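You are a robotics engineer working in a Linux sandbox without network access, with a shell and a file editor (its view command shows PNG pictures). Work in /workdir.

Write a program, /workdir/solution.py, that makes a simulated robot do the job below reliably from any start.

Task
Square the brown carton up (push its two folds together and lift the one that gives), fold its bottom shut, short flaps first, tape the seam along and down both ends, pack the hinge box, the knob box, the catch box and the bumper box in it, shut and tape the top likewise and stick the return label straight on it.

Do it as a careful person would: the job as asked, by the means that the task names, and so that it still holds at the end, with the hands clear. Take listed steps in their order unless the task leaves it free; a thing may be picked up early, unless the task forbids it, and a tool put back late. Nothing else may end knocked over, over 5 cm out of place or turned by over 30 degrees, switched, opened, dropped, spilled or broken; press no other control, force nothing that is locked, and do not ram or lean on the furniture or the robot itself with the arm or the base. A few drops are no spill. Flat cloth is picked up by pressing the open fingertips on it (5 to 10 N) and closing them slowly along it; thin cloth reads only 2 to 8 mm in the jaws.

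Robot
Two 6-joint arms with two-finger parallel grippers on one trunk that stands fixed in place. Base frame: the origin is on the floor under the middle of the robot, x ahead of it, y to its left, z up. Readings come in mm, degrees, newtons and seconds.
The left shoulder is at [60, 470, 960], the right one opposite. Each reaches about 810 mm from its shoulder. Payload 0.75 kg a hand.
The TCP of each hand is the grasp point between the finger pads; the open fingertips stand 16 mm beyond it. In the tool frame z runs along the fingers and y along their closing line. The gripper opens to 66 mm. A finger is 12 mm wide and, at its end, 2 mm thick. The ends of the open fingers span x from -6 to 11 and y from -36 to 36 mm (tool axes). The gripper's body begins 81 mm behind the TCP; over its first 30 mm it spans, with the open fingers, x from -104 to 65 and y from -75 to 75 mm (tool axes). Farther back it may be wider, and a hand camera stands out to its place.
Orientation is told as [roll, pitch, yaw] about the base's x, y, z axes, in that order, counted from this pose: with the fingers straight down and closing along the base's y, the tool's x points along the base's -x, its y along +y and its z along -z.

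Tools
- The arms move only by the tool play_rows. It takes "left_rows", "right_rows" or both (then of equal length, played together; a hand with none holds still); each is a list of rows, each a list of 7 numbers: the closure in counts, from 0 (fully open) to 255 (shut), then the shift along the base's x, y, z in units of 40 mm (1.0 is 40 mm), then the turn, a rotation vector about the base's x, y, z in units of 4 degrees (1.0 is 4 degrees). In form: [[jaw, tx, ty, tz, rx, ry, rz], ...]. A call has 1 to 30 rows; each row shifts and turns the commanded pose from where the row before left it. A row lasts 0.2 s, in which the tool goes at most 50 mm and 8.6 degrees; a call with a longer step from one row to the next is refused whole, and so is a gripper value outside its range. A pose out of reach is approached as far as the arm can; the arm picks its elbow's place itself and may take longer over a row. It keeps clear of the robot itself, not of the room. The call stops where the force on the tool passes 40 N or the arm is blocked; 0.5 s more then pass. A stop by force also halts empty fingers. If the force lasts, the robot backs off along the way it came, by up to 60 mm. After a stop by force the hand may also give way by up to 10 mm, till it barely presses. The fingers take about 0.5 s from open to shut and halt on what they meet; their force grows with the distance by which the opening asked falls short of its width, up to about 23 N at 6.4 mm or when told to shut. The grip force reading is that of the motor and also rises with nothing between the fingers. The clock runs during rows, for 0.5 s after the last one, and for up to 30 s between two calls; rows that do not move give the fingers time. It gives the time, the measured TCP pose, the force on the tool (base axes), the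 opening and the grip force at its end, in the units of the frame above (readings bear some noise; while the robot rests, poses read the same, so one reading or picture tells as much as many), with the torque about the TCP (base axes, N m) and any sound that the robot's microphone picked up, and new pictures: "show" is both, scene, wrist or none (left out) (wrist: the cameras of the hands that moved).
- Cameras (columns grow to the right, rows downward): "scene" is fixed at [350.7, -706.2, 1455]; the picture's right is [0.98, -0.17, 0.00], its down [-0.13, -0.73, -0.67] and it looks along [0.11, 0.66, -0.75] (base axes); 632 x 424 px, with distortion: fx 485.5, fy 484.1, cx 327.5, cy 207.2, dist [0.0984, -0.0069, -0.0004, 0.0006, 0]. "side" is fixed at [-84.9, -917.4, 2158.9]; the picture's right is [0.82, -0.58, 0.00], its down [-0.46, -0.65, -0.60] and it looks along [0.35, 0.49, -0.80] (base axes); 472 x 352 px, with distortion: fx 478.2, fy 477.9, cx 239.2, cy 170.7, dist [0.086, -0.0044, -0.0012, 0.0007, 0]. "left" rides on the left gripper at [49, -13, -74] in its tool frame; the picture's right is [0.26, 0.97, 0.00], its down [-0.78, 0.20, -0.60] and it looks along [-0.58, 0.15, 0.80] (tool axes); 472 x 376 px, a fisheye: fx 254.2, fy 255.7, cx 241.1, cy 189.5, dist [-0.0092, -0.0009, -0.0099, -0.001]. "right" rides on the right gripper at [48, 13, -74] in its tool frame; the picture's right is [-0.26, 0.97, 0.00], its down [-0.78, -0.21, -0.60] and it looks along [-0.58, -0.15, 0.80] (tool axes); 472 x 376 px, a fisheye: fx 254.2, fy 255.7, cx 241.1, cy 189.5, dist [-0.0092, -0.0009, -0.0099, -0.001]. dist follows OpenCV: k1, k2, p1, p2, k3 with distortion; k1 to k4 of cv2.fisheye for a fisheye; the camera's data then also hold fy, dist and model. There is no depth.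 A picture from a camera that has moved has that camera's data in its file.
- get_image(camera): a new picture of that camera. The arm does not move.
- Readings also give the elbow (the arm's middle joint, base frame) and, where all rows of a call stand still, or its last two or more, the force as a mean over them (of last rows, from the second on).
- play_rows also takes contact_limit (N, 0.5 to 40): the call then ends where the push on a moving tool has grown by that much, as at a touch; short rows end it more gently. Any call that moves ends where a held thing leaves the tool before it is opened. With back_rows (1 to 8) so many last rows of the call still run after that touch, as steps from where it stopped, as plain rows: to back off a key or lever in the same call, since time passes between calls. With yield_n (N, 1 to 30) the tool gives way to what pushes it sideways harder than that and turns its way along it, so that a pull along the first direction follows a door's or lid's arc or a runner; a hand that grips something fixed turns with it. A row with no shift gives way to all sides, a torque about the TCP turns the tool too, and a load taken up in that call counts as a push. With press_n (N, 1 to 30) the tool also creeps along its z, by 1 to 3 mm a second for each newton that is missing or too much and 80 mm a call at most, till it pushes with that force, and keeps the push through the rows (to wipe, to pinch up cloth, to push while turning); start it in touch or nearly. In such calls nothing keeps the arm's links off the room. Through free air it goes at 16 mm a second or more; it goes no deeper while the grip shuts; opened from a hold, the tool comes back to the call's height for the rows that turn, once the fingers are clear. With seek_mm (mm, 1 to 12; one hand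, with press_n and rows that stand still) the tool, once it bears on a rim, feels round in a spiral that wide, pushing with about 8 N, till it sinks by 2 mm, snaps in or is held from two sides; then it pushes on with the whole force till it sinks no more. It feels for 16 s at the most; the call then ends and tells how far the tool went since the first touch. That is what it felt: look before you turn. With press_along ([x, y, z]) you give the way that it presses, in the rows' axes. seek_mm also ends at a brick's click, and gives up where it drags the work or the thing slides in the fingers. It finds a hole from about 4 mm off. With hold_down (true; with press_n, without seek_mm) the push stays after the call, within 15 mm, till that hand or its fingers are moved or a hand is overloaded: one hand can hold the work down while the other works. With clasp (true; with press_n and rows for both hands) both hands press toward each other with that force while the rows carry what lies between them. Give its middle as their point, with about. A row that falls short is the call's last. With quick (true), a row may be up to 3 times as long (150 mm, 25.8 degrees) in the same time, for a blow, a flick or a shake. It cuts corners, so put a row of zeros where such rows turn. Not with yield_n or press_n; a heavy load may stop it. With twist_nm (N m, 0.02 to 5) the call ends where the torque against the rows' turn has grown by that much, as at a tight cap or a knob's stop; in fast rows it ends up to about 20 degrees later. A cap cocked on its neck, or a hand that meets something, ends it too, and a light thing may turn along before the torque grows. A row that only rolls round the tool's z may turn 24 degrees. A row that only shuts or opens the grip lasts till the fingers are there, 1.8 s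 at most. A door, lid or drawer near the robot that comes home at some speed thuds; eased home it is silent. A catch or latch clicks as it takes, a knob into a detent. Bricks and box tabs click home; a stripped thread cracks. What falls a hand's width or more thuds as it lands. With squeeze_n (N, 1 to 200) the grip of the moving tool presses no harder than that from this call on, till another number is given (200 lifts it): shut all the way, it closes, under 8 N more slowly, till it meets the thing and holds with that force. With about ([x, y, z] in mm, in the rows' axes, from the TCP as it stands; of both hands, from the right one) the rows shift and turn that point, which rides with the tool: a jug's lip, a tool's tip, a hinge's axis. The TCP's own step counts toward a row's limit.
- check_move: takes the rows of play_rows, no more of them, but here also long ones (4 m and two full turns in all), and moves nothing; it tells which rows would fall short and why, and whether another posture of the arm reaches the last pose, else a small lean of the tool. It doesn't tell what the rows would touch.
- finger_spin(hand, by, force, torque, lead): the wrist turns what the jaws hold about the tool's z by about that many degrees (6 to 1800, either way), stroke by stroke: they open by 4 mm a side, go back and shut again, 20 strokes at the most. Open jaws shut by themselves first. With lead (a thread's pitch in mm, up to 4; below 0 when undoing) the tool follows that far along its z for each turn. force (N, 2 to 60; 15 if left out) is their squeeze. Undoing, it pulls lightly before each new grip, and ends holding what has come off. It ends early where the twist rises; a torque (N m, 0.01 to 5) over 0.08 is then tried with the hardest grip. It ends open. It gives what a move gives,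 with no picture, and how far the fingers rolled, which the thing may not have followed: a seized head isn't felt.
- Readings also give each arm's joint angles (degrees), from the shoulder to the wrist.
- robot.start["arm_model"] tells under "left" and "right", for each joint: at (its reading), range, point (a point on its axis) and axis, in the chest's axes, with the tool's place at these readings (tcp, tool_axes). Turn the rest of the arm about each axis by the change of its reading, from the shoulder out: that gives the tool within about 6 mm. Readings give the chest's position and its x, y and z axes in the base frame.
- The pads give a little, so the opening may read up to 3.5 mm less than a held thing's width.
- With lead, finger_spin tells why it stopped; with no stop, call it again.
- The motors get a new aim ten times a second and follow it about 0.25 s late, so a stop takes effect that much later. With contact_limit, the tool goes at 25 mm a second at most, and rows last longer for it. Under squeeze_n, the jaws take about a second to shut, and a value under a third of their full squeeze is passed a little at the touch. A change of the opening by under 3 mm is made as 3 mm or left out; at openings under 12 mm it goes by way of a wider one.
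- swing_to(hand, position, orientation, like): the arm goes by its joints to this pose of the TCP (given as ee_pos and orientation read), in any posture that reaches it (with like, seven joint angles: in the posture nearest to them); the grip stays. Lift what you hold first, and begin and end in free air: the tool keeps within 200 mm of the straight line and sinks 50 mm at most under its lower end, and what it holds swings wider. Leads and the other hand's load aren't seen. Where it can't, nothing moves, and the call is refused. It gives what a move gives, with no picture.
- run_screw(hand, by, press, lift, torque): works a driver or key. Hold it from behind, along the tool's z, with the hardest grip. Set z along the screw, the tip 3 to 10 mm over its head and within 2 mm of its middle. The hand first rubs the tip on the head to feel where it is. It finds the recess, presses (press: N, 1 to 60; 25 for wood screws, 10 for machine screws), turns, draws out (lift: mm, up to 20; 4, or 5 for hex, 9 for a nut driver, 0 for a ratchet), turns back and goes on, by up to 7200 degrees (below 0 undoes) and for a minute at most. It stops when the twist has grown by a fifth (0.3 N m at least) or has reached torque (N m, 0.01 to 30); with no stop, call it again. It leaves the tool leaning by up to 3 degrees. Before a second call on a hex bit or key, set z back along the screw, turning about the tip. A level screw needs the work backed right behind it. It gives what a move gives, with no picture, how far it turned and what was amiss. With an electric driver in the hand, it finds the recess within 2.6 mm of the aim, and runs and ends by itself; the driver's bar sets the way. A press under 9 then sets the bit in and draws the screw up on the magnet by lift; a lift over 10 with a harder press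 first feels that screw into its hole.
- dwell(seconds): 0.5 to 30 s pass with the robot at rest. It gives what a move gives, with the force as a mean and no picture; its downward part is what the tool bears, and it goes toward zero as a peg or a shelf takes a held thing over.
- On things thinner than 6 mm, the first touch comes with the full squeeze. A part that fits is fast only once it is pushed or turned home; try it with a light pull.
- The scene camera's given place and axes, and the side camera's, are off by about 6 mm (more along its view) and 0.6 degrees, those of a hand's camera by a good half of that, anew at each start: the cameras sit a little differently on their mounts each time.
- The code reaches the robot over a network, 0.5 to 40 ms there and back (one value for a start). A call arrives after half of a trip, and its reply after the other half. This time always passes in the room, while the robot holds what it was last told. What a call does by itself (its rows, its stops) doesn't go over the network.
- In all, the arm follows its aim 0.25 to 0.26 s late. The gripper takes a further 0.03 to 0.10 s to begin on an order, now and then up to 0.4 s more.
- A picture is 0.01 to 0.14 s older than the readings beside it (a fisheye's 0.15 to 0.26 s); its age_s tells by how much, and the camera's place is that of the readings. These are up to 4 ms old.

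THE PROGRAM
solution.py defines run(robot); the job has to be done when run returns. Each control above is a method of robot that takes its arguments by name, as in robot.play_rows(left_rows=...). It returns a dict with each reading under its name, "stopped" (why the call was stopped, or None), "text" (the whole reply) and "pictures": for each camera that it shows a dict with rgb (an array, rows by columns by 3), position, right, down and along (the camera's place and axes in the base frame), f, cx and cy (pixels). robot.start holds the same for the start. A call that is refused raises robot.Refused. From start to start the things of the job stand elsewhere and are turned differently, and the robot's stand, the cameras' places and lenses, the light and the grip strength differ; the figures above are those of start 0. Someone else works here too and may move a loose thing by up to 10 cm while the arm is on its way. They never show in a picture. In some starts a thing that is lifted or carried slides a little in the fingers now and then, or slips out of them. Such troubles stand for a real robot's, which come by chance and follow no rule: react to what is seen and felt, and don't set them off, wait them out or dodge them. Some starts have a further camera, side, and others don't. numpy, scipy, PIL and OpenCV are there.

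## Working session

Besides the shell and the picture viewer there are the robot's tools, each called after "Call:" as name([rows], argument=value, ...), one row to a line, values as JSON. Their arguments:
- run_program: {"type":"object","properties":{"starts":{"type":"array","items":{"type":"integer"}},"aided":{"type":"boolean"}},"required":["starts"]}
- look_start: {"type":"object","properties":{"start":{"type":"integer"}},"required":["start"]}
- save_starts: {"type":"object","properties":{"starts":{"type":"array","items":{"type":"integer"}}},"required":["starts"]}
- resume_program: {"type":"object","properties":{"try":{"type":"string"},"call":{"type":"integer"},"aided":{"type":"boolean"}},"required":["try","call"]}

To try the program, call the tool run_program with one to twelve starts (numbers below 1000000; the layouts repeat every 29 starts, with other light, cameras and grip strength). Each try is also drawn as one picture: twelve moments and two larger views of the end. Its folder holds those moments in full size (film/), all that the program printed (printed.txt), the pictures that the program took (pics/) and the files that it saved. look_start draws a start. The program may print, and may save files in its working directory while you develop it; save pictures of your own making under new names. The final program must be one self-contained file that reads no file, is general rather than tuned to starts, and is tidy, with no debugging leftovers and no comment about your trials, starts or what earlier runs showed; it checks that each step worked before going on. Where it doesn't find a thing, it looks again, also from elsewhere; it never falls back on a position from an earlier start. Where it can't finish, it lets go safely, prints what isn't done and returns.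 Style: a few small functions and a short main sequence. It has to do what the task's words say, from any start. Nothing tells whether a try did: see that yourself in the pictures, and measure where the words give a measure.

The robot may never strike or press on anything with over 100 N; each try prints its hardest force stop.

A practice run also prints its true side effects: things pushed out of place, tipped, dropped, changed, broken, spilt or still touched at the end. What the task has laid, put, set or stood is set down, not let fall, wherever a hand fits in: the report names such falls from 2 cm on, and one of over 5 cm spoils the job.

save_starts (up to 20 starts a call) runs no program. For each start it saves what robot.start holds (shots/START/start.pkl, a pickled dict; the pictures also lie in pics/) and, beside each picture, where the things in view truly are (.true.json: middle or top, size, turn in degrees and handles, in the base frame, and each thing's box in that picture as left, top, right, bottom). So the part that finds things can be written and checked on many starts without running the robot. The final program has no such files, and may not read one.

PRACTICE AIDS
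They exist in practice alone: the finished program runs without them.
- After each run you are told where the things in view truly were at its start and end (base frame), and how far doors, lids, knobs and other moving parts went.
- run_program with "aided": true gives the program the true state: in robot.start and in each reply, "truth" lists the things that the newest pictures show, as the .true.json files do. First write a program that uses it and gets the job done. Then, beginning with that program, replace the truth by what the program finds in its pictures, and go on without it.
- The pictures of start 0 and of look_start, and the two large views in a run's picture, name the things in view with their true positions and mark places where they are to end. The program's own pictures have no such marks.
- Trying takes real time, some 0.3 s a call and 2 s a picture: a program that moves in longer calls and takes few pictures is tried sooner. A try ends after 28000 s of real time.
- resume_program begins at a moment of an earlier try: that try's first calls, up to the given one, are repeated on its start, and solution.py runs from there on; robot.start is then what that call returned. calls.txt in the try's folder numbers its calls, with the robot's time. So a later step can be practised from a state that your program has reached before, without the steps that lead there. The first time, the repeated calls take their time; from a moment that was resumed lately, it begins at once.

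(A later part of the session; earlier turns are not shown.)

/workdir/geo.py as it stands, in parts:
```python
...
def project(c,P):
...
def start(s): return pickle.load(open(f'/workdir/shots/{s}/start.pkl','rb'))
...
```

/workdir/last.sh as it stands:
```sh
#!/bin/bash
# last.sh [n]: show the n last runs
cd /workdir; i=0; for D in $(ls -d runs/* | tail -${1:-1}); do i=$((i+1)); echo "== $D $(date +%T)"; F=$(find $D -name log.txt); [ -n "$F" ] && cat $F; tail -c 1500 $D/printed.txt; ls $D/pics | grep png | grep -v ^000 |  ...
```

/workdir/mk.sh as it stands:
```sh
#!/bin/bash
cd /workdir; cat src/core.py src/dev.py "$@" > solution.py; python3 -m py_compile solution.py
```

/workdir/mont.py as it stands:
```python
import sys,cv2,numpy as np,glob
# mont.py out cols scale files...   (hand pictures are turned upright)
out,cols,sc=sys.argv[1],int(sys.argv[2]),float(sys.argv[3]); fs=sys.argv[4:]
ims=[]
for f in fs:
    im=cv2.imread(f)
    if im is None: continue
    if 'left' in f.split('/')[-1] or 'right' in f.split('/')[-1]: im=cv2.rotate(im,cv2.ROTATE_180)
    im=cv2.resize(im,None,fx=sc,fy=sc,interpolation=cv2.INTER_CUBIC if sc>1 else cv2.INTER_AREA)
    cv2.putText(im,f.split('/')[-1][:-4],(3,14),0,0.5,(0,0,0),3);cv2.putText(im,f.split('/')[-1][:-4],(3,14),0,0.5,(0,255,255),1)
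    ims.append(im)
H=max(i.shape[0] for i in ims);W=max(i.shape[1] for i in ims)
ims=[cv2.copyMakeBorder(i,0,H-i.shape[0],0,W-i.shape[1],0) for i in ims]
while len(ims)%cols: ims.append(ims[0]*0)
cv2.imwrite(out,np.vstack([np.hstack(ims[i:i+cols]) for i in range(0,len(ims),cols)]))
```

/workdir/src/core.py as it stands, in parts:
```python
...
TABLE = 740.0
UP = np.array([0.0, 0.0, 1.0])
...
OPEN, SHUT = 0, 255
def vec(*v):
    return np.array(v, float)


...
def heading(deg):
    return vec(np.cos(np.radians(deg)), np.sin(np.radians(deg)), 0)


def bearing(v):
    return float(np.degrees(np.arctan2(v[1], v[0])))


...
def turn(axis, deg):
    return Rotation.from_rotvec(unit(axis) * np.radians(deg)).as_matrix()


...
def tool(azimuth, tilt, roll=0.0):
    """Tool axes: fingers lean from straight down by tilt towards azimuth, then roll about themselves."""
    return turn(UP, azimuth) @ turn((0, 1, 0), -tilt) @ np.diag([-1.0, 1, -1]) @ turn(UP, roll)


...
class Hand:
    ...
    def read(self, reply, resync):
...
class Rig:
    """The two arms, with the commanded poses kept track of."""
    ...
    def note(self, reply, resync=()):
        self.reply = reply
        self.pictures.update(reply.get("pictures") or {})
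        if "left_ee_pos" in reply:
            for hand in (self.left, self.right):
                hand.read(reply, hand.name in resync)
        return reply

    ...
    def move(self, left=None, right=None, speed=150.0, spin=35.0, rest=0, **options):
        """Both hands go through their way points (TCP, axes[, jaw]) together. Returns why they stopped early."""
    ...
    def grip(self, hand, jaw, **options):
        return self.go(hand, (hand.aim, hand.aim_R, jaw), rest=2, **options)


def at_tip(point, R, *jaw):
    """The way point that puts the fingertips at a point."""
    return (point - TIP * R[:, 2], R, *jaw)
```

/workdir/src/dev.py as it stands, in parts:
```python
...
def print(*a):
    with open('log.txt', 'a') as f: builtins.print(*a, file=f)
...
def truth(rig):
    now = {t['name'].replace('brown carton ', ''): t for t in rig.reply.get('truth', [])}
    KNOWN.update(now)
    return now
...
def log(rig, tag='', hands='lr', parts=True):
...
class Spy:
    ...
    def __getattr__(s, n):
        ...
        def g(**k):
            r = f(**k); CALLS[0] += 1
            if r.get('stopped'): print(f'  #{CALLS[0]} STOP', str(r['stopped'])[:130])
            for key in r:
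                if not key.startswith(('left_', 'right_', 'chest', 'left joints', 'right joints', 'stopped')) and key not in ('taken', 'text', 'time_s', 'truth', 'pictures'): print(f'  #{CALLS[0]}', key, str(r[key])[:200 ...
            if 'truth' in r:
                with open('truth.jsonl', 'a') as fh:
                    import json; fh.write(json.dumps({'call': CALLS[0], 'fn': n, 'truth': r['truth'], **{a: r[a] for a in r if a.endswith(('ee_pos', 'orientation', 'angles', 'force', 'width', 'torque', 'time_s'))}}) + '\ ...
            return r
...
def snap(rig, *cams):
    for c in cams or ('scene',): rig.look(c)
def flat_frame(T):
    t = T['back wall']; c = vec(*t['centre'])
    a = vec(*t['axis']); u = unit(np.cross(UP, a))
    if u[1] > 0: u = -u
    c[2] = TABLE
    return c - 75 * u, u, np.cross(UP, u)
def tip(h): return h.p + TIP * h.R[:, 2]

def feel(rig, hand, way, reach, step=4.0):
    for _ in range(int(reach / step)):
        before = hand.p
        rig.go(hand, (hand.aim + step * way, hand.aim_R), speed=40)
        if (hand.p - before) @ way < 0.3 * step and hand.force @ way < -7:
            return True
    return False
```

```bash
cd /workdir; ./last.sh 2; python3 mont.py v/a.png 4 0.75 $(ls P1/*.png P2/*.png | grep -v /000)
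```

```text
== runs/006_start15 17:24:26
[low] #2 l: tip 404,91,751 e -3,3,1 F -3,2,3 w0 | r: tip 474,-308,753 e -2,0,7 F 2,-0,2 w0 | lw=2 carton:428,-33,742 y-80 inside:384,-40,818 y-80
[felt] #7 l: tip 406,90,749 e -2,2,7 F -8,9,16 w0 | r: tip 474,-307,745 e -2,1,11 F -6,-2,14 w0 | lw=2 carton:428,-33,742 y-80 inside:384,-40,818 y-80
[push] #9 l: tip 406,90,749 e -2,2,7 F -9,10,15 w0 | r: tip 468,-276,745 e 0,-12,-0 F 2,-4,2 w0 | lw=2 carton:425,-16,742 y-80 inside:381,-23,818 y-80
[a10] #11 l: tip 406,90,749 e -2,2,7 F -10,10,17 w0 | r: tip 468,-275,761 e 1,-16,-8 F 4,-4,-4 w0 | lw=2 carton:425,-16,746 y-80 t2 inside:381,-21,822 y-80
[a20] #13 l: tip 406,90,749 e -2,2,7 F -9,12,17 w0 | r: tip 469,-273,784 e 3,-20,-7 F 5,-6,-4 w0 | lw=2 carton:426,-16,753 y-80 t6 inside:380,-16,829 y-80
[a45] #15 l: tip 406,90,749 e -2,2,7 F -10,12,18 w0 | r: tip 474,-264,831 e 12,-41,-9 F 1,-14,-2 w0 | lw=2 carton:426,-13,767 y-79 t13 inside:379,-4,841 y-79
  #16 STOP stopped in row 6 (right hand): the arm was blocked (hand on something outside); the commanded pose is now the measured one
  #16 stops so far 1
[a70] #17 l: tip 406,90,750 e -2,2,7 F -1,1,-0 w0 | r: tip 488,-253,859 e 0,0,0 F 2,1,2 w0 | lw=2 carton:431,-17,745 y-77 t1 inside:388,-27,822 y-77
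  #18 stops so far 1
[a90] #19 l: tip 406,90,750 e -2,2,7 F -0,-0,-1 w0 | r: tip 441,-132,876 e -4,-4,-4 F -6,-3,1 w0 | lw=2 carton:431,-17,742 y-77 inside:388,-26,818 y-77
  #20 stops so far 1
[rel] #21 l: tip 406,90,750 e -1,2,7 F -1,0,-1 w0 | r: tip 472,-267,891 e 3,-0,-9 F 5,2,-2 w0 | lw=2 carton:431,-17,742 y-77 inside:388,-26,818 y-77
5764.781573295593 5829.80144739151
011_right 013_scene 015_scene 017_scene 019_scene 021_scene 023_scene 
== runs/006_start22 17:24:26
{'name': 'blue tape gun', 'centre': [495.0, -366.0, 769.0], 'size': [307.0, 125.0, 58.0], 'yaw': 13.0, 'tilt': 0, 'foot_top_z': [740.0, 798.0], 'handles': [[408.0, -404.0, 769.0]]}
[down] #6 r: tip 426,-396,755 e -0,-0,10 F 1,-0,2 w66 | lw=2 carton:319,-41,742 y-74 inside:276,-54,818 y-74 pe gun:495,-366,769 y13
[grip] #8 r: tip 425,-396,753 e -1,0,8 F 0,-0,3 w24 | lw=2 carton:319,-41,742 y-74 inside:276,-54,818 y-74 pe gun:494,-364,769 y12
[lift] #11 r: tip 420,-397,894 e -6,-1,-9 F 1,1,-8 w22 | lw=2 carton:319,-41,742 y-74 inside:276,-54,818 y-74 pe gun:474,-358,857 y21 t40
{'name': 'blue tape gun', 'centre': [474.0, -358.0, 857.0], 'size': [307.0, 125.0, 58.0], 'yaw': 21.0, 'tilt': 40, 'foot_top_z': [735.0, 979.0], 'handles': [[413.0, -400.0, 917.0]]}
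[show] #13 r: tip 397,-253,982 e -3,-3,-2 F -4,-2,-5 w22 | lw=2 inside:276,-54,818 y-74 pe gun:423,-205,928 y43 t55
{'name': 'blue tape gun', 'centre': [423.0, -205.0, 928.0], 'size': [307.0, 125.0, 58.0], 'yaw': 43.0, 'tilt': 55, 'foot_top_z': [785.0, 1071.0], 'handles': [[395.0, -254.0, 1004.0]]}
[show] #16 r: tip 429,-249,1086 e -0,1,2 F -7,-3,-8 w22 | lw=2 inside:276,-54,818 y-74 pe gun:413,-209,1022 y91 t67
{'name': 'blue tape gun', 'centre': [413.0, -209.0, 1022.0], 'size': [307.0, 125.0, 58.0], 'yaw': 91.0, 'tilt': 67, 'foot_top_z': [868.0, 1176.0], 'handles': [[431.0, -246.0, 1108.0]]}
  #17 right hand out of reach, approached as far as the arm can row 4 (row 4: joint 5 at its end (1 is at the shoulder); short by 4.0 mm and 5.0 degrees)
[hang] #20 r: tip 431,-243,1090 e 1,-36,-15 F -8,-7,-10 w22 | lw=2 inside:276,-54,818 y-74 pe gun:416,-230,1016 y65 t89
{'name': 'blue tape gun', 'centre': [416.0, -230.0, 1016.0], 'size': [307.0, 125.0, 58.0], 'yaw': 65.0, 'tilt': 89, 'foot_top_z': [862.0, 1170.0], 'handles': [[433.0, -232.0, 1109.0]]} [ 40.  32.   0.  38. -20. 125. -60.]
5764.370502471924 5829.126508235931
002_right 005_right 007_right 009_right 012_right 013_scene 015_left 018_left 019_scene 021_left 022_scene 023_right 
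```

View /workdir/v/a.png

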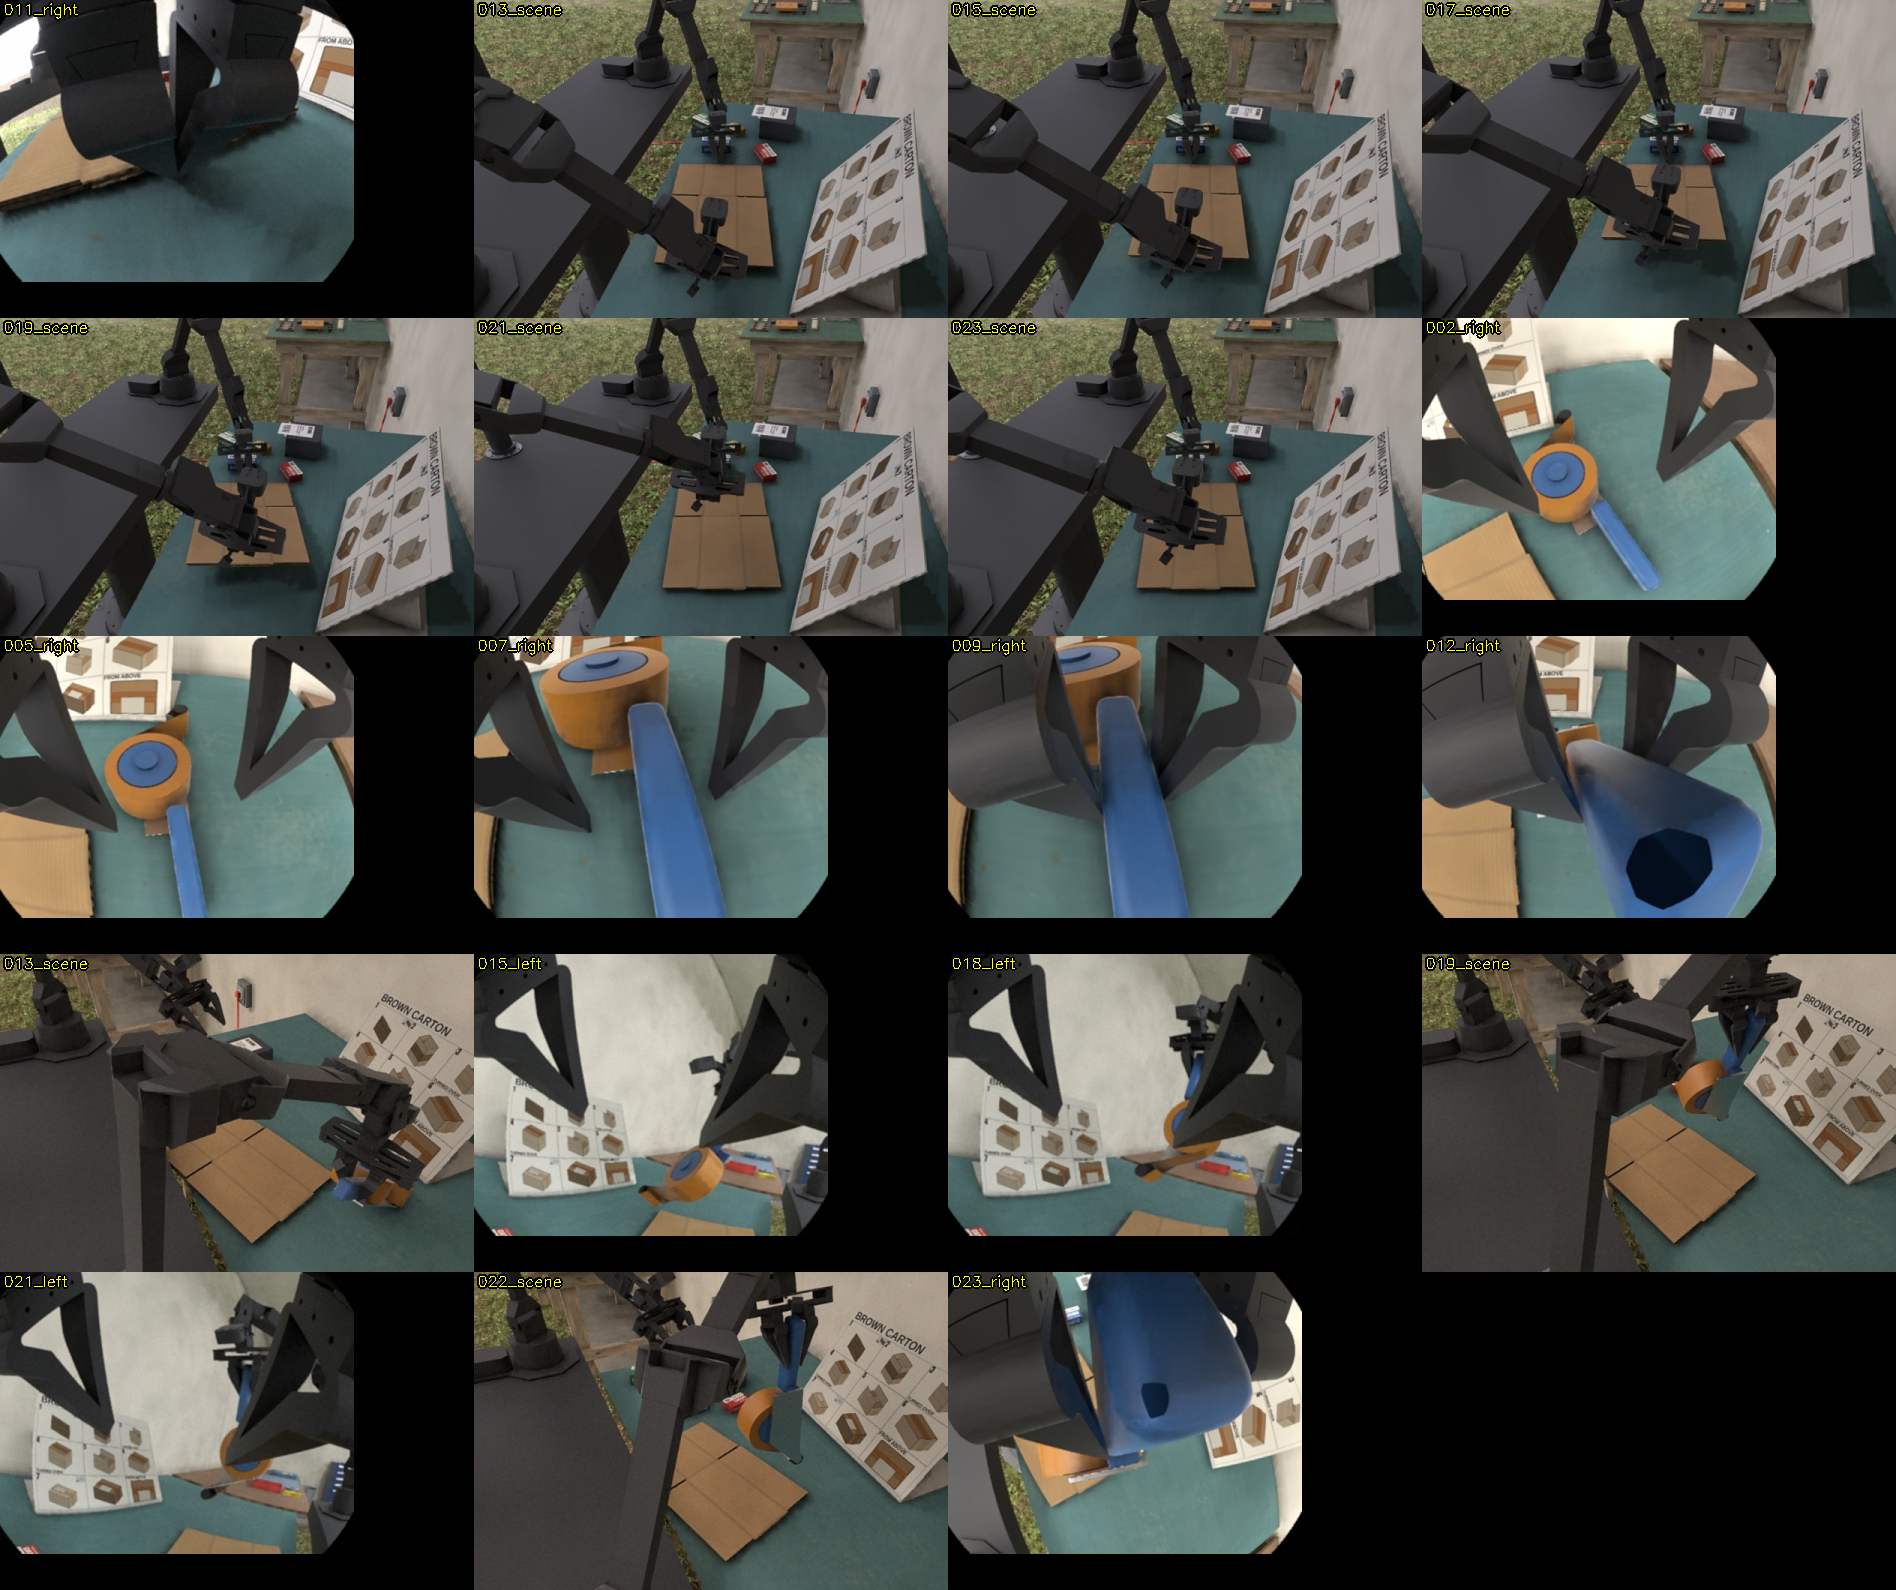

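```bash
cd /workdir; cat > t_gun.py <<'E'
from geo import *
def gunview(c,g,z,s=0.4):
    a=np.radians(g['yaw']); ex=np.array([np.cos(a),np.sin(a),0]); ey=np.array([-np.sin(a),np.cos(a),0])
    xs=np.arange(180,-180,-s); ys=np.arange(90,-90,-s); X,Y=np.meshgrid(xs,ys,indexing='ij')
    P=np.array([*g['centre'][:2],z])+X[...,None]*ex+Y[...,None]*ey
    uv=project(c,P).astype(np.float32); im=cv2.remap(c['rgb'],uv[...,0],uv[...,1],cv2.INTER_CUBIC)[:,:,::-1].copy()
    for x in range(-150,151,50): cv2.line(im,(0,int((180-x)/s)),(449,int((180-x)/s)),(255,255,255),1); cv2.putText(im,str(x),(2,int((180-x)/s)-2),0,0.4,(0,0,255))
    for y in range(-50,51,50): cv2.line(im,(int((90-y)/s),0),(int((90-y)/s),899),(255,255,255),1)
    return im
g0={'centre':[578,-456,769],'yaw':29}; g22={'centre':[495,-366,769],'yaw':13}
ims=[gunview(start(0)['pictures']['scene'],g0,794),gunview(start(22)['pictures']['scene'],g22,794),gunview(start(22)['pictures']['side'],g22,794),gunview(start(22)['pictures']['side'],g22,742)]
cv2.imwrite('v/a.png',np.hstack(ims))
ims=[cv2.imread('P2/015_left.png')[::-1,::-1][150:330,200:380],cv2.imread('P2/019_scene.png')[80:260,330:510],cv2.imread('P2/022_scene.png')[100:280,330:510],cv2.imread('runs/003_start0/pics/004_right.png')[::-1,::-1][196:376,292:472]]
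cv2.imwrite('v/b.png',cv2.resize(np.hstack(ims),None,fx=2.5,fy=2.5,interpolation=cv2.INTER_CUBIC))
E
python3 t_gun.py
```

```text
(no output)
```

View /workdir/v/a.png

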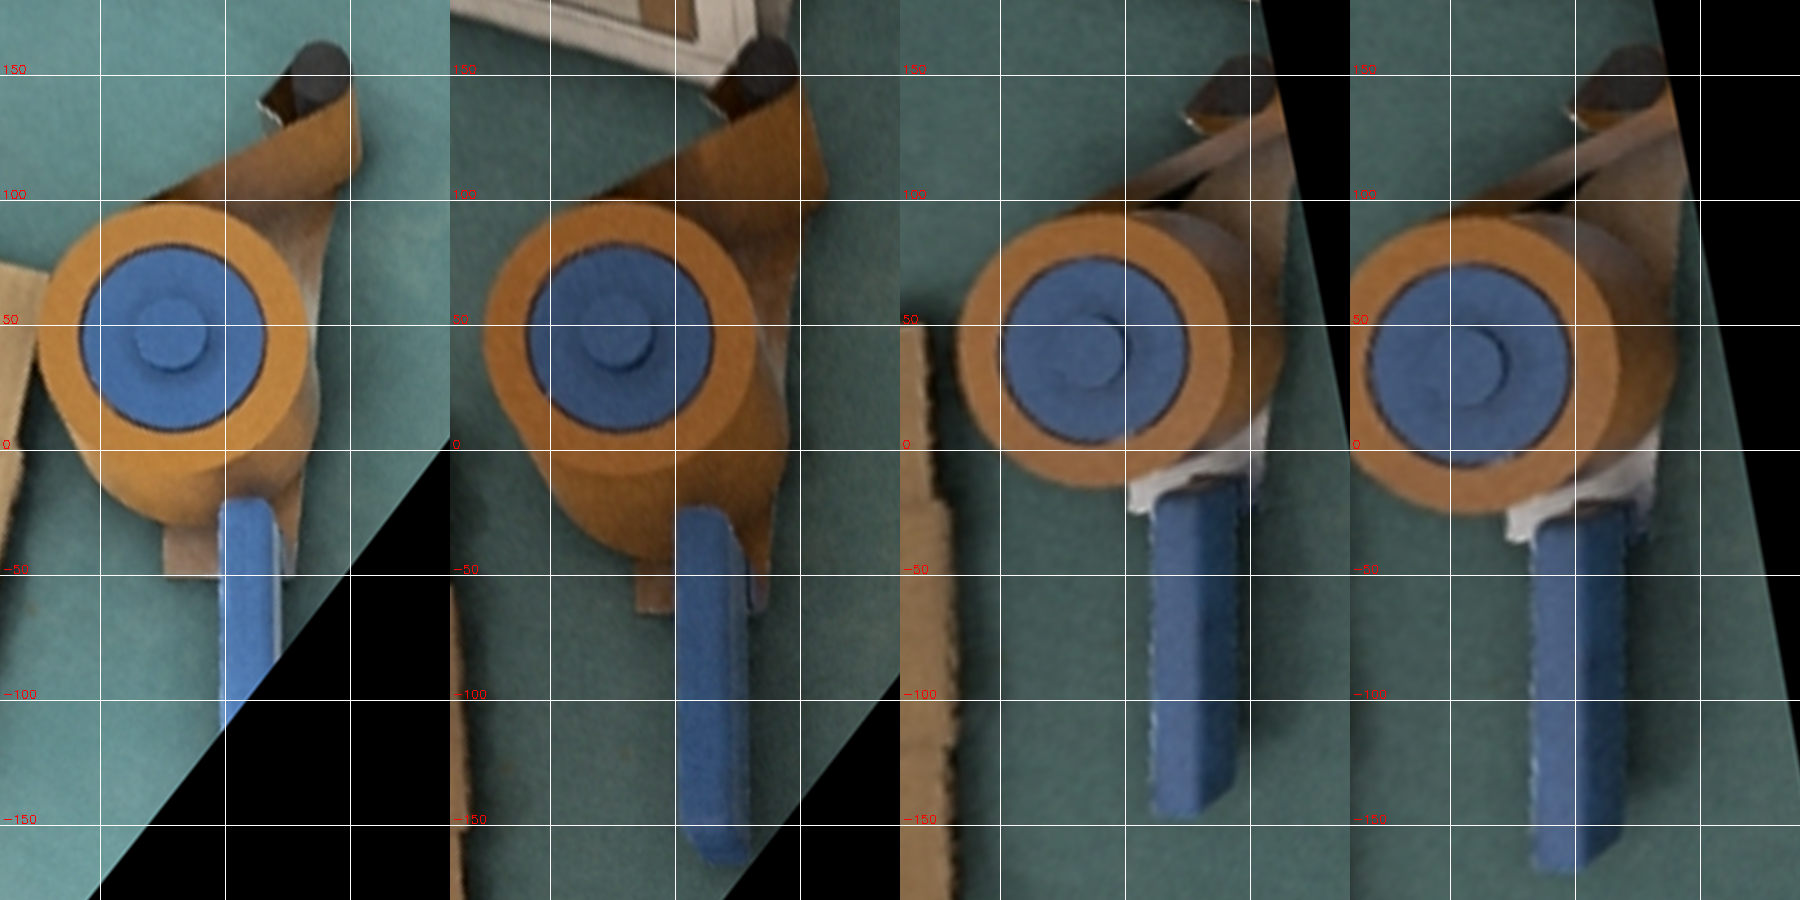

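View /workdir/v/b.png

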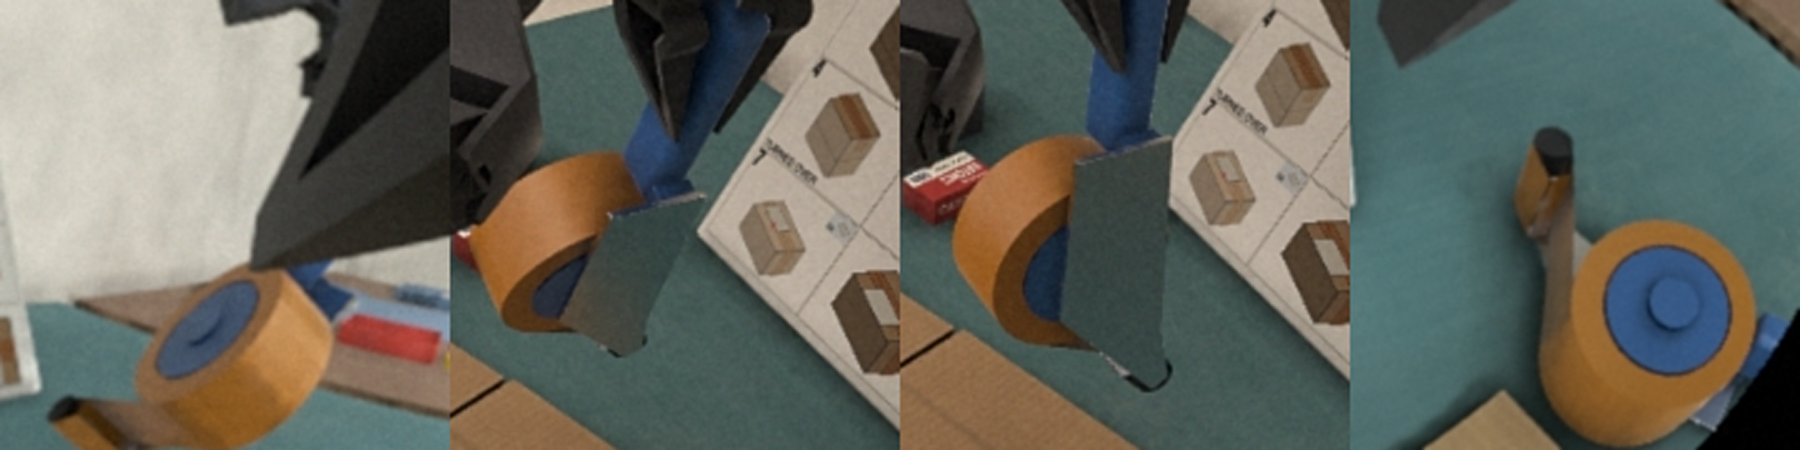

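```bash
cd /workdir; cat >> src/dev.py <<'E'
LAYOUTS = SIGS
def layout(rig):
    p = np.r_[rig.left.p, rig.right.p]
    return min(LAYOUTS, key=lambda k: np.linalg.norm(p - LAYOUTS[k]))
E
python3 - <<'E'
from geo import *
sig={s:[round(x) for x in start(s)['left_ee_pos']+start(s)['right_ee_pos']] for s in range(29)}
s=open('src/dev.py').read().replace('SIGS',str(sig)); open('src/dev.py','w').write(s)
E
cat > exp/e1.py <<'E'
def setup(rig,tl,tr):
    L,R=rig.left,rig.right
    c,u,v=flat_frame(truth(rig))
    au=bearing(u)
    RL=tool(au+10,tl); RR=tool(au+180-10,tr)
    lf=c-185*u; rf=c+185*u
    rig.move(left=at_tip(lf-12*u+80*UP,RL,SHUT),right=at_tip(rf+14*u+80*UP,RR,SHUT))
    rig.move(left=at_tip(lf-12*u+10*UP,RL),right=at_tip(rf+14*u+4*UP,RR))
    feel(rig,L,-UP,24); feel(rig,R,-UP,24); log(rig,'felt')
    return c,u,v,lf,rf,RL,RR
def sq_left(rig):
    L,R=rig.left,rig.right
    c,u,v,lf,rf,RL,RR=setup(rig,30,10)
    rig.move(right=(R.aim-5*UP,RR))
    z=tip(L)[2]-TABLE
    rig.move(left=at_tip(lf+25*u+z*UP,RL),speed=30); snap(rig,'left','scene'); log(rig,'push')
    for k in range(7):
        rig.move(left=(L.aim+8*u+5*UP,RL),speed=30); log(rig,f'p{k}')
    snap(rig,'left','scene'); log(rig)
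    rig.move(left=(L.aim-60*u,RL),speed=60,rest=5); snap(rig); log(rig,'rel')
def sq_right(rig):
    L,R=rig.left,rig.right
    c,u,v,lf,rf,RL,RR=setup(rig,35,10)
    rig.move(left=(L.aim-3*UP,RL))
    z=tip(R)[2]-TABLE
    rig.move(right=at_tip(rf-35*u+z*UP,RR),speed=30); snap(rig,'right','scene'); log(rig,'push')
    rig.move(right=(R.aim+20*UP,RR),speed=30);log(rig,'up')
    for n in (10,15,20,25,30):
        rig.move(right=(R.aim,RR),rest=8,press_n=n,press_along=list(-u),hold_down=True); log(rig,f'n{n}')
        if truth(rig).get('left wall',{}).get('now',0)>5: break
    snap(rig,'right','scene'); log(rig)
    rig.move(right=(R.aim+60*u,RR),speed=60,rest=5); snap(rig); log(rig,'rel')
def gunpose(rig):
    g=truth(rig).get('blue tape gun'); print('   gun',g and (g['centre'],g['yaw'],g['tilt'],g['handles'],g['foot_top_z']))
def gun(rig):
    L,R=rig.left,rig.right
    c,u,v=flat_frame(truth(rig))
    rig.move(right=(vec(430,-380,930),tool(0,0))); snap(rig,'right')
    g=truth(rig)['blue tape gun']; a=g['yaw']; ex=heading(a); ey=heading(a+90)
    h=vec(*g['centre'])-60*ex-17*ey
    RR=tool(a,45)
    rig.move(right=(h+100*UP-10*ex,RR),left=(vec(380,100,1000),tool(-60,60)))
    rig.move(right=(h-10*UP,RR),speed=80); snap(rig,'right'); log(rig,'down','r',['blue tape gun'])
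    rig.grip(R,SHUT); log(rig,'grip','r',['blue tape gun'])
    piv=vec(*g['centre'])+150*ex; piv[2]=TABLE
    way=[(piv+turn(ey,t)@(R.aim-piv)+t*0.4*UP-t*1.2*ex,turn(ey,t*0.5)@RR) for t in (15,30,45,60,75,90)]
    rig.move(right=way,speed=120); snap(rig,'right','scene'); log(rig,'up','r',[]); gunpose(rig)
    p=c+60*u
    rig.move(right=(vec(p[0],p[1],1060),tool(0,0)),left=(vec(p[0]-30,p[1]+120,840),tool(-80,75))); snap(rig,'left','scene','right'); log(rig,'show'); gunpose(rig)
    rig.move(left=(vec(p[0]-80,p[1]+30,840),tool(-35,75))); snap(rig,'left'); gunpose(rig)
    rig.move(left=(vec(p[0]-60,p[1]+130,830),tool(-60,60)))
    rig.move(right=(vec(p[0],p[1],975),tool(0,0)),speed=80); log(rig,'low','r',[]); gunpose(rig)
    feel(rig,R,-UP,40,5); snap(rig,'left'); log(rig,'felt','r',[]); gunpose(rig)
    for k in range(3):
        rig.move(right=(R.aim-40*heading(90),R.aim_R),speed=50); snap(rig,'left'); log(rig,'drag','r'); gunpose(rig)
    rig.move(right=(R.aim+50*UP,R.aim_R),speed=50); snap(rig,'left','scene'); log(rig,'lift','r'); gunpose(rig)
def run(robot):
    rig=Rig(Spy(robot))
    {15:sq_left,22:sq_right,6:gun}[layout(rig)](rig)
E
./mk.sh exp/e1.py
```

```text
(no output)
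```

Call:
run_program(starts=[15,22,6], aided=true)

```text
start 15: the program ran to its end; ended at 20 s after 23 calls; force stops 1, the hardest at 40 N; side effects: none; picture: runs/007_start15/film.png
truly, at the start (base frame, mm): brown carton middle [428.0, -33.0, 742.0], turned -80.0 degrees; hinge box middle [375.0, 179.0, 755.0], turned -167.0 degrees; brown carton inside top [384.0, -40.0, 818.0], turned -80.0 degrees; knob box middle [308.0, 296.0, 760.0], turned -29.0 degrees; catch box middle [534.0, 162.0, 754.0], turned 122.0 degrees; bumper box middle [419.0, 286.0, 752.0], turned -36.0 degrees; return label middle [530.0, 322.0, 815.0], turned -93.0 degrees; brown carton front bottom flap middle [340.0, -48.0, 742.0], turned to 0.0 degrees (shut 90.0, open 0.0); brown carton left bottom flap middle [338.0, -13.0, 748.0], turned to 0.0 degrees (shut 90.0, open 0.0); brown carton back bottom flap middle [366.0, -196.0, 751.0], turned to 0.0 degrees (shut 90.0, open 0.0); brown carton left wall middle [421.0, 2.0, 748.0], turned to 2.0 degrees (shut 90.0, open 0.0); brown carton back wall middle [454.0, -180.0, 751.0], turned to 178.0 degrees (shut 90.0, open 0.0); brown carton right bottom flap middle [376.0, -230.0, 744.0], turned to -0.0 degrees (shut 90.0, open 0.0); brown carton right wall middle [460.0, -215.0, 744.0], turned to 2.0 degrees (shut 90.0, open 0.0); label feeder middle [556.0, 320.0, 777.0], turned -93.0 degrees; brown carton left top flap middle [505.0, 17.0, 748.0], turned to 0.0 degrees (shut 90.0, open 0.0)
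truly, at the end (base frame, mm): brown carton middle [428.0, -33.0, 742.0], turned -80.0 degrees; hinge box middle [375.0, 179.0, 755.0], turned -167.0 degrees; brown carton inside top [384.0, -40.0, 818.0], turned -80.0 degrees; knob box middle [308.0, 296.0, 760.0], turned -29.0 degrees; catch box middle [534.0, 162.0, 754.0], turned 122.0 degrees; bumper box middle [419.0, 286.0, 752.0], turned -36.0 degrees; return label middle [530.0, 322.0, 815.0], turned -93.0 degrees; brown carton right wall middle [460.0, -215.0, 744.0], turned to 2.0 degrees (shut 90.0, open 0.0); brown carton left wall middle [421.0, 2.0, 748.0], turned to 2.0 degrees (shut 90.0, open 0.0); brown carton right bottom flap middle [376.0, -230.0, 744.0], turned to -0.0 degrees (shut 90.0, open 0.0); brown carton back wall middle [454.0, -180.0, 751.0], turned to 178.0 degrees (shut 90.0, open 0.0); brown carton right top flap middle [544.0, -200.0, 744.0], turned to -0.0 degrees (shut 90.0, open 0.0); brown carton left bottom flap middle [338.0, -13.0, 748.0], turned to 0.0 degrees (shut 90.0, open 0.0); brown carton left top flap middle [505.0, 17.0, 748.0], turned to 0.0 degrees (shut 90.0, open 0.0); brown carton back bottom flap middle [366.0, -196.0, 751.0], turned to 0.0 degrees (shut 90.0, open 0.0); brown carton back top flap middle [541.0, -165.0, 751.0], turned to 0.0 degrees (shut 90.0, open 0.0)
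truly, parts that move: brown carton front bottom flap turns from 90 (shut) to 0 (open) degrees: 0 at the start, 0 to 0 on the way, 0 at the end; brown carton left bottom flap turns from 90 (shut) to 0 (open) degrees: 0 at the start, 0 to 0 on the way, 0 at the end; brown carton back bottom flap turns from 90 (shut) to 0 (open) degrees: 0 at the start, 0 to 0 on the way, 0 at the end; brown carton left wall turns from 90 (shut) to 0 (open) degrees: 2 at the start, 2 to 2 on the way, 2 at the end; brown carton back wall turns from 90 (shut) to 0 (open) degrees: 178 at the start, 178 to 178 on the way, 178 at the end; brown carton right bottom flap turns from 90 (shut) to 0 (open) degrees: -0 at the start, -0 to -0 on the way, -0 at the end; brown carton right wall turns from 90 (shut) to 0 (open) degrees: 2 at the start, 2 to 2 on the way, 2 at the end; brown carton left top flap turns from 90 (shut) to 0 (open) degrees: 0 at the start, 0 to 0 on the way, 0 at the end

start 22: the program ran to its end; ended at 28 s after 23 calls; force stops 1, the hardest at 46 N; side effects: none; picture: runs/007_start22/film.png
truly, at the start (base frame, mm): brown carton middle [319.0, -41.0, 742.0], turned -74.0 degrees; hinge box middle [409.0, 166.0, 755.0], turned -175.0 degrees; brown carton inside top [276.0, -54.0, 818.0], turned -74.0 degrees; knob box middle [333.0, 383.0, 760.0], turned 152.0 degrees; catch box middle [531.0, 121.0, 754.0], turned -169.0 degrees; bumper box middle [350.0, 277.0, 752.0], turned -70.0 degrees; return label middle [523.0, 255.0, 815.0], turned -84.0 degrees; brown carton left wall middle [309.0, -8.0, 748.0], turned to 2.0 degrees (shut 90.0, open 0.0); brown carton left bottom flap middle [228.0, -31.0, 748.0], turned to 0.0 degrees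 (shut 90.0, open 0.0); brown carton front bottom flap middle [234.0, -66.0, 742.0], turned to 0.0 degrees (shut 90.0, open 0.0); label feeder middle [549.0, 257.0, 777.0], turned -84.0 degrees; brown carton left top flap middle [391.0, 16.0, 748.0], turned to 0.0 degrees (shut 90.0, open 0.0); brown carton front top flap middle [405.0, -17.0, 742.0], turned to 0.0 degrees (shut 90.0, open 0.0); brown carton back wall middle [361.0, -185.0, 751.0], turned to 178.0 degrees (shut 90.0, open 0.0); brown carton back bottom flap middle [275.0, -210.0, 751.0], turned to 0.0 degrees (shut 90.0, open 0.0); brown carton back top flap middle [446.0, -161.0, 751.0], turned to 0.0 degrees (shut 90.0, open 0.0)
truly, at the end (base frame, mm): brown carton middle [328.0, -70.0, 742.0], turned -74.0 degrees; hinge box middle [409.0, 166.0, 755.0], turned -175.0 degrees; brown carton inside top [285.0, -82.0, 818.0], turned -74.0 degrees; knob box middle [333.0, 383.0, 760.0], turned 152.0 degrees; catch box middle [531.0, 121.0, 754.0], turned -169.0 degrees; bumper box middle [350.0, 277.0, 752.0], turned -70.0 degrees; return label middle [523.0, 255.0, 815.0], turned -84.0 degrees; brown carton left wall middle [319.0, -36.0, 748.0], turned to 2.0 degrees (shut 90.0, open 0.0); brown carton back wall middle [368.0, -214.0, 751.0], turned to 178.0 degrees (shut 90.0, open 0.0); brown carton front bottom flap middle [242.0, -94.0, 742.0], turned to 0.0 degrees (shut 90.0, open 0.0); brown carton front top flap middle [414.0, -46.0, 742.0], turned to 0.0 degrees (shut 90.0, open 0.0); brown carton left bottom flap middle [237.0, -59.0, 748.0], turned to 0.0 degrees (shut 90.0, open 0.0); brown carton left top flap middle [400.0, -13.0, 748.0], turned to 0.0 degrees (shut 90.0, open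 0.0); brown carton back bottom flap middle [283.0, -238.0, 751.0], turned to 0.0 degrees (shut 90.0, open 0.0); brown carton back top flap middle [454.0, -190.0, 751.0], turned to 0.0 degrees (shut 90.0, open 0.0); brown carton right wall middle [378.0, -248.0, 744.0], turned to 2.0 degrees (shut 90.0, open 0.0)
truly, parts that move: brown carton left wall turns from 90 (shut) to 0 (open) degrees: 2 at the start, 2 to 2 on the way, 2 at the end; brown carton left bottom flap turns from 90 (shut) to 0 (open) degrees: 0 at the start, 0 to 0 on the way, 0 at the end; brown carton front bottom flap turns from 90 (shut) to 0 (open) degrees: 0 at the start, 0 to 0 on the way, 0 at the end; brown carton left top flap turns from 90 (shut) to 0 (open) degrees: 0 at the start, 0 to 0 on the way, 0 at the end; brown carton front top flap turns from 90 (shut) to 0 (open) degrees: 0 at the start, 0 to 0 on the way, 0 at the end; brown carton back wall turns from 90 (shut) to 0 (open) degrees: 178 at the start, 178 to 178 on the way, 178 at the end; brown carton back bottom flap turns from 90 (shut) to 0 (open) degrees: 0 at the start, 0 to 0 on the way, 0 at the end; brown carton back top flap turns from 90 (shut) to 0 (open) degrees: 0 at the start, 0 to 0 on the way, 0 at the end

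start 6: the program ran to its end; ended at 29 s after 35 calls; force stops 2, the hardest at 40 N; side effects: return gun is still touched; picture: runs/007_start6/film.png
truly, at the start (base frame, mm): brown carton middle [493.0, -78.0, 742.0], turned -79.0 degrees; hinge box middle [391.0, 192.0, 755.0], turned 93.0 degrees; brown carton inside top [450.0, -86.0, 818.0], turned -79.0 degrees; knob box middle [530.0, 343.0, 760.0], turned -116.0 degrees; catch box middle [477.0, 127.0, 754.0], turned 36.0 degrees; bumper box middle [597.0, 144.0, 752.0], turned -108.0 degrees; return label middle [637.0, 261.0, 815.0], turned -75.0 degrees; brown carton front bottom flap middle [406.0, -94.0, 742.0], turned to 0.0 degrees (shut 90.0, open 0.0); brown carton left bottom flap middle [404.0, -59.0, 748.0], turned to 0.0 degrees (shut 90.0, open 0.0); brown carton back bottom flap middle [434.0, -242.0, 751.0], turned to 0.0 degrees (shut 90.0, open 0.0); label feeder middle [663.0, 268.0, 777.0], turned -75.0 degrees; brown carton right bottom flap middle [444.0, -275.0, 744.0], turned to -0.0 degrees (shut 90.0, open 0.0); brown carton left wall middle [487.0, -43.0, 748.0], turned to 2.0 degrees (shut 90.0, open 0.0); brown carton back wall middle [521.0, -225.0, 751.0], turned to 178.0 degrees (shut 90.0, open 0.0); brown carton right wall middle [528.0, -260.0, 744.0], turned to 2.0 degrees (shut 90.0, open 0.0); brown carton left top flap middle [570.0, -28.0, 748.0], turned to 0.0 degrees (shut 90.0, open 0.0)
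truly, at the end (base frame, mm): brown carton middle [493.0, -78.0, 742.0], turned -79.0 degrees; hinge box middle [391.0, 192.0, 755.0], turned 93.0 degrees; brown carton inside top [450.0, -86.0, 818.0], turned -79.0 degrees; knob box middle [530.0, 343.0, 760.0], turned -116.0 degrees; catch box middle [477.0, 127.0, 754.0], turned 36.0 degrees; bumper box middle [597.0, 144.0, 752.0], turned -108.0 degrees; return label middle [637.0, 261.0, 815.0], turned -75.0 degrees; blue tape gun middle [638.0, -503.0, 833.0], turned 27.0 degrees; brown carton left wall middle [487.0, -43.0, 748.0], turned to 2.0 degrees (shut 90.0, open 0.0); brown carton left bottom flap middle [404.0, -59.0, 748.0], turned to 0.0 degrees (shut 90.0, open 0.0); brown carton left top flap middle [570.0, -28.0, 748.0], turned to 0.0 degrees (shut 90.0, open 0.0); brown carton front bottom flap middle [406.0, -94.0, 742.0], turned to 0.0 degrees (shut 90.0, open 0.0); brown carton front top flap middle [581.0, -61.0, 742.0], turned to 0.0 degrees (shut 90.0, open 0.0); brown carton right wall middle [528.0, -260.0, 744.0], turned to 2.0 degrees (shut 90.0, open 0.0); brown carton right top flap middle [611.0, -244.0, 744.0], turned to -0.0 degrees (shut 90.0, open 0.0); brown carton right bottom flap middle [444.0, -275.0, 744.0], turned to -0.0 degrees (shut 90.0, open 0.0)
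truly, parts that move: brown carton front bottom flap turns from 90 (shut) to 0 (open) degrees: 0 at the start, 0 to 0 on the way, 0 at the end; brown carton left bottom flap turns from 90 (shut) to 0 (open) degrees: 0 at the start, 0 to 0 on the way, 0 at the end; brown carton back bottom flap turns from 90 (shut) to 0 (open) degrees: 0 at the start, 0 to 0 on the way, 0 at the end; brown carton right bottom flap turns from 90 (shut) to 0 (open) degrees: -0 at the start, -0 to -0 on the way, -0 at the end; brown carton left wall turns from 90 (shut) to 0 (open) degrees: 2 at the start, 2 to 2 on the way, 2 at the end; brown carton back wall turns from 90 (shut) to 0 (open) degrees: 178 at the start, 178 to 178 on the way, 178 at the end; brown carton right wall turns from 90 (shut) to 0 (open) degrees: 2 at the start, 2 to 2 on the way, 2 at the end; brown carton left top flap turns from 90 (shut) to 0 (open) degrees: 0 at the start, 0 to 0 on the way, 0 at the end
```

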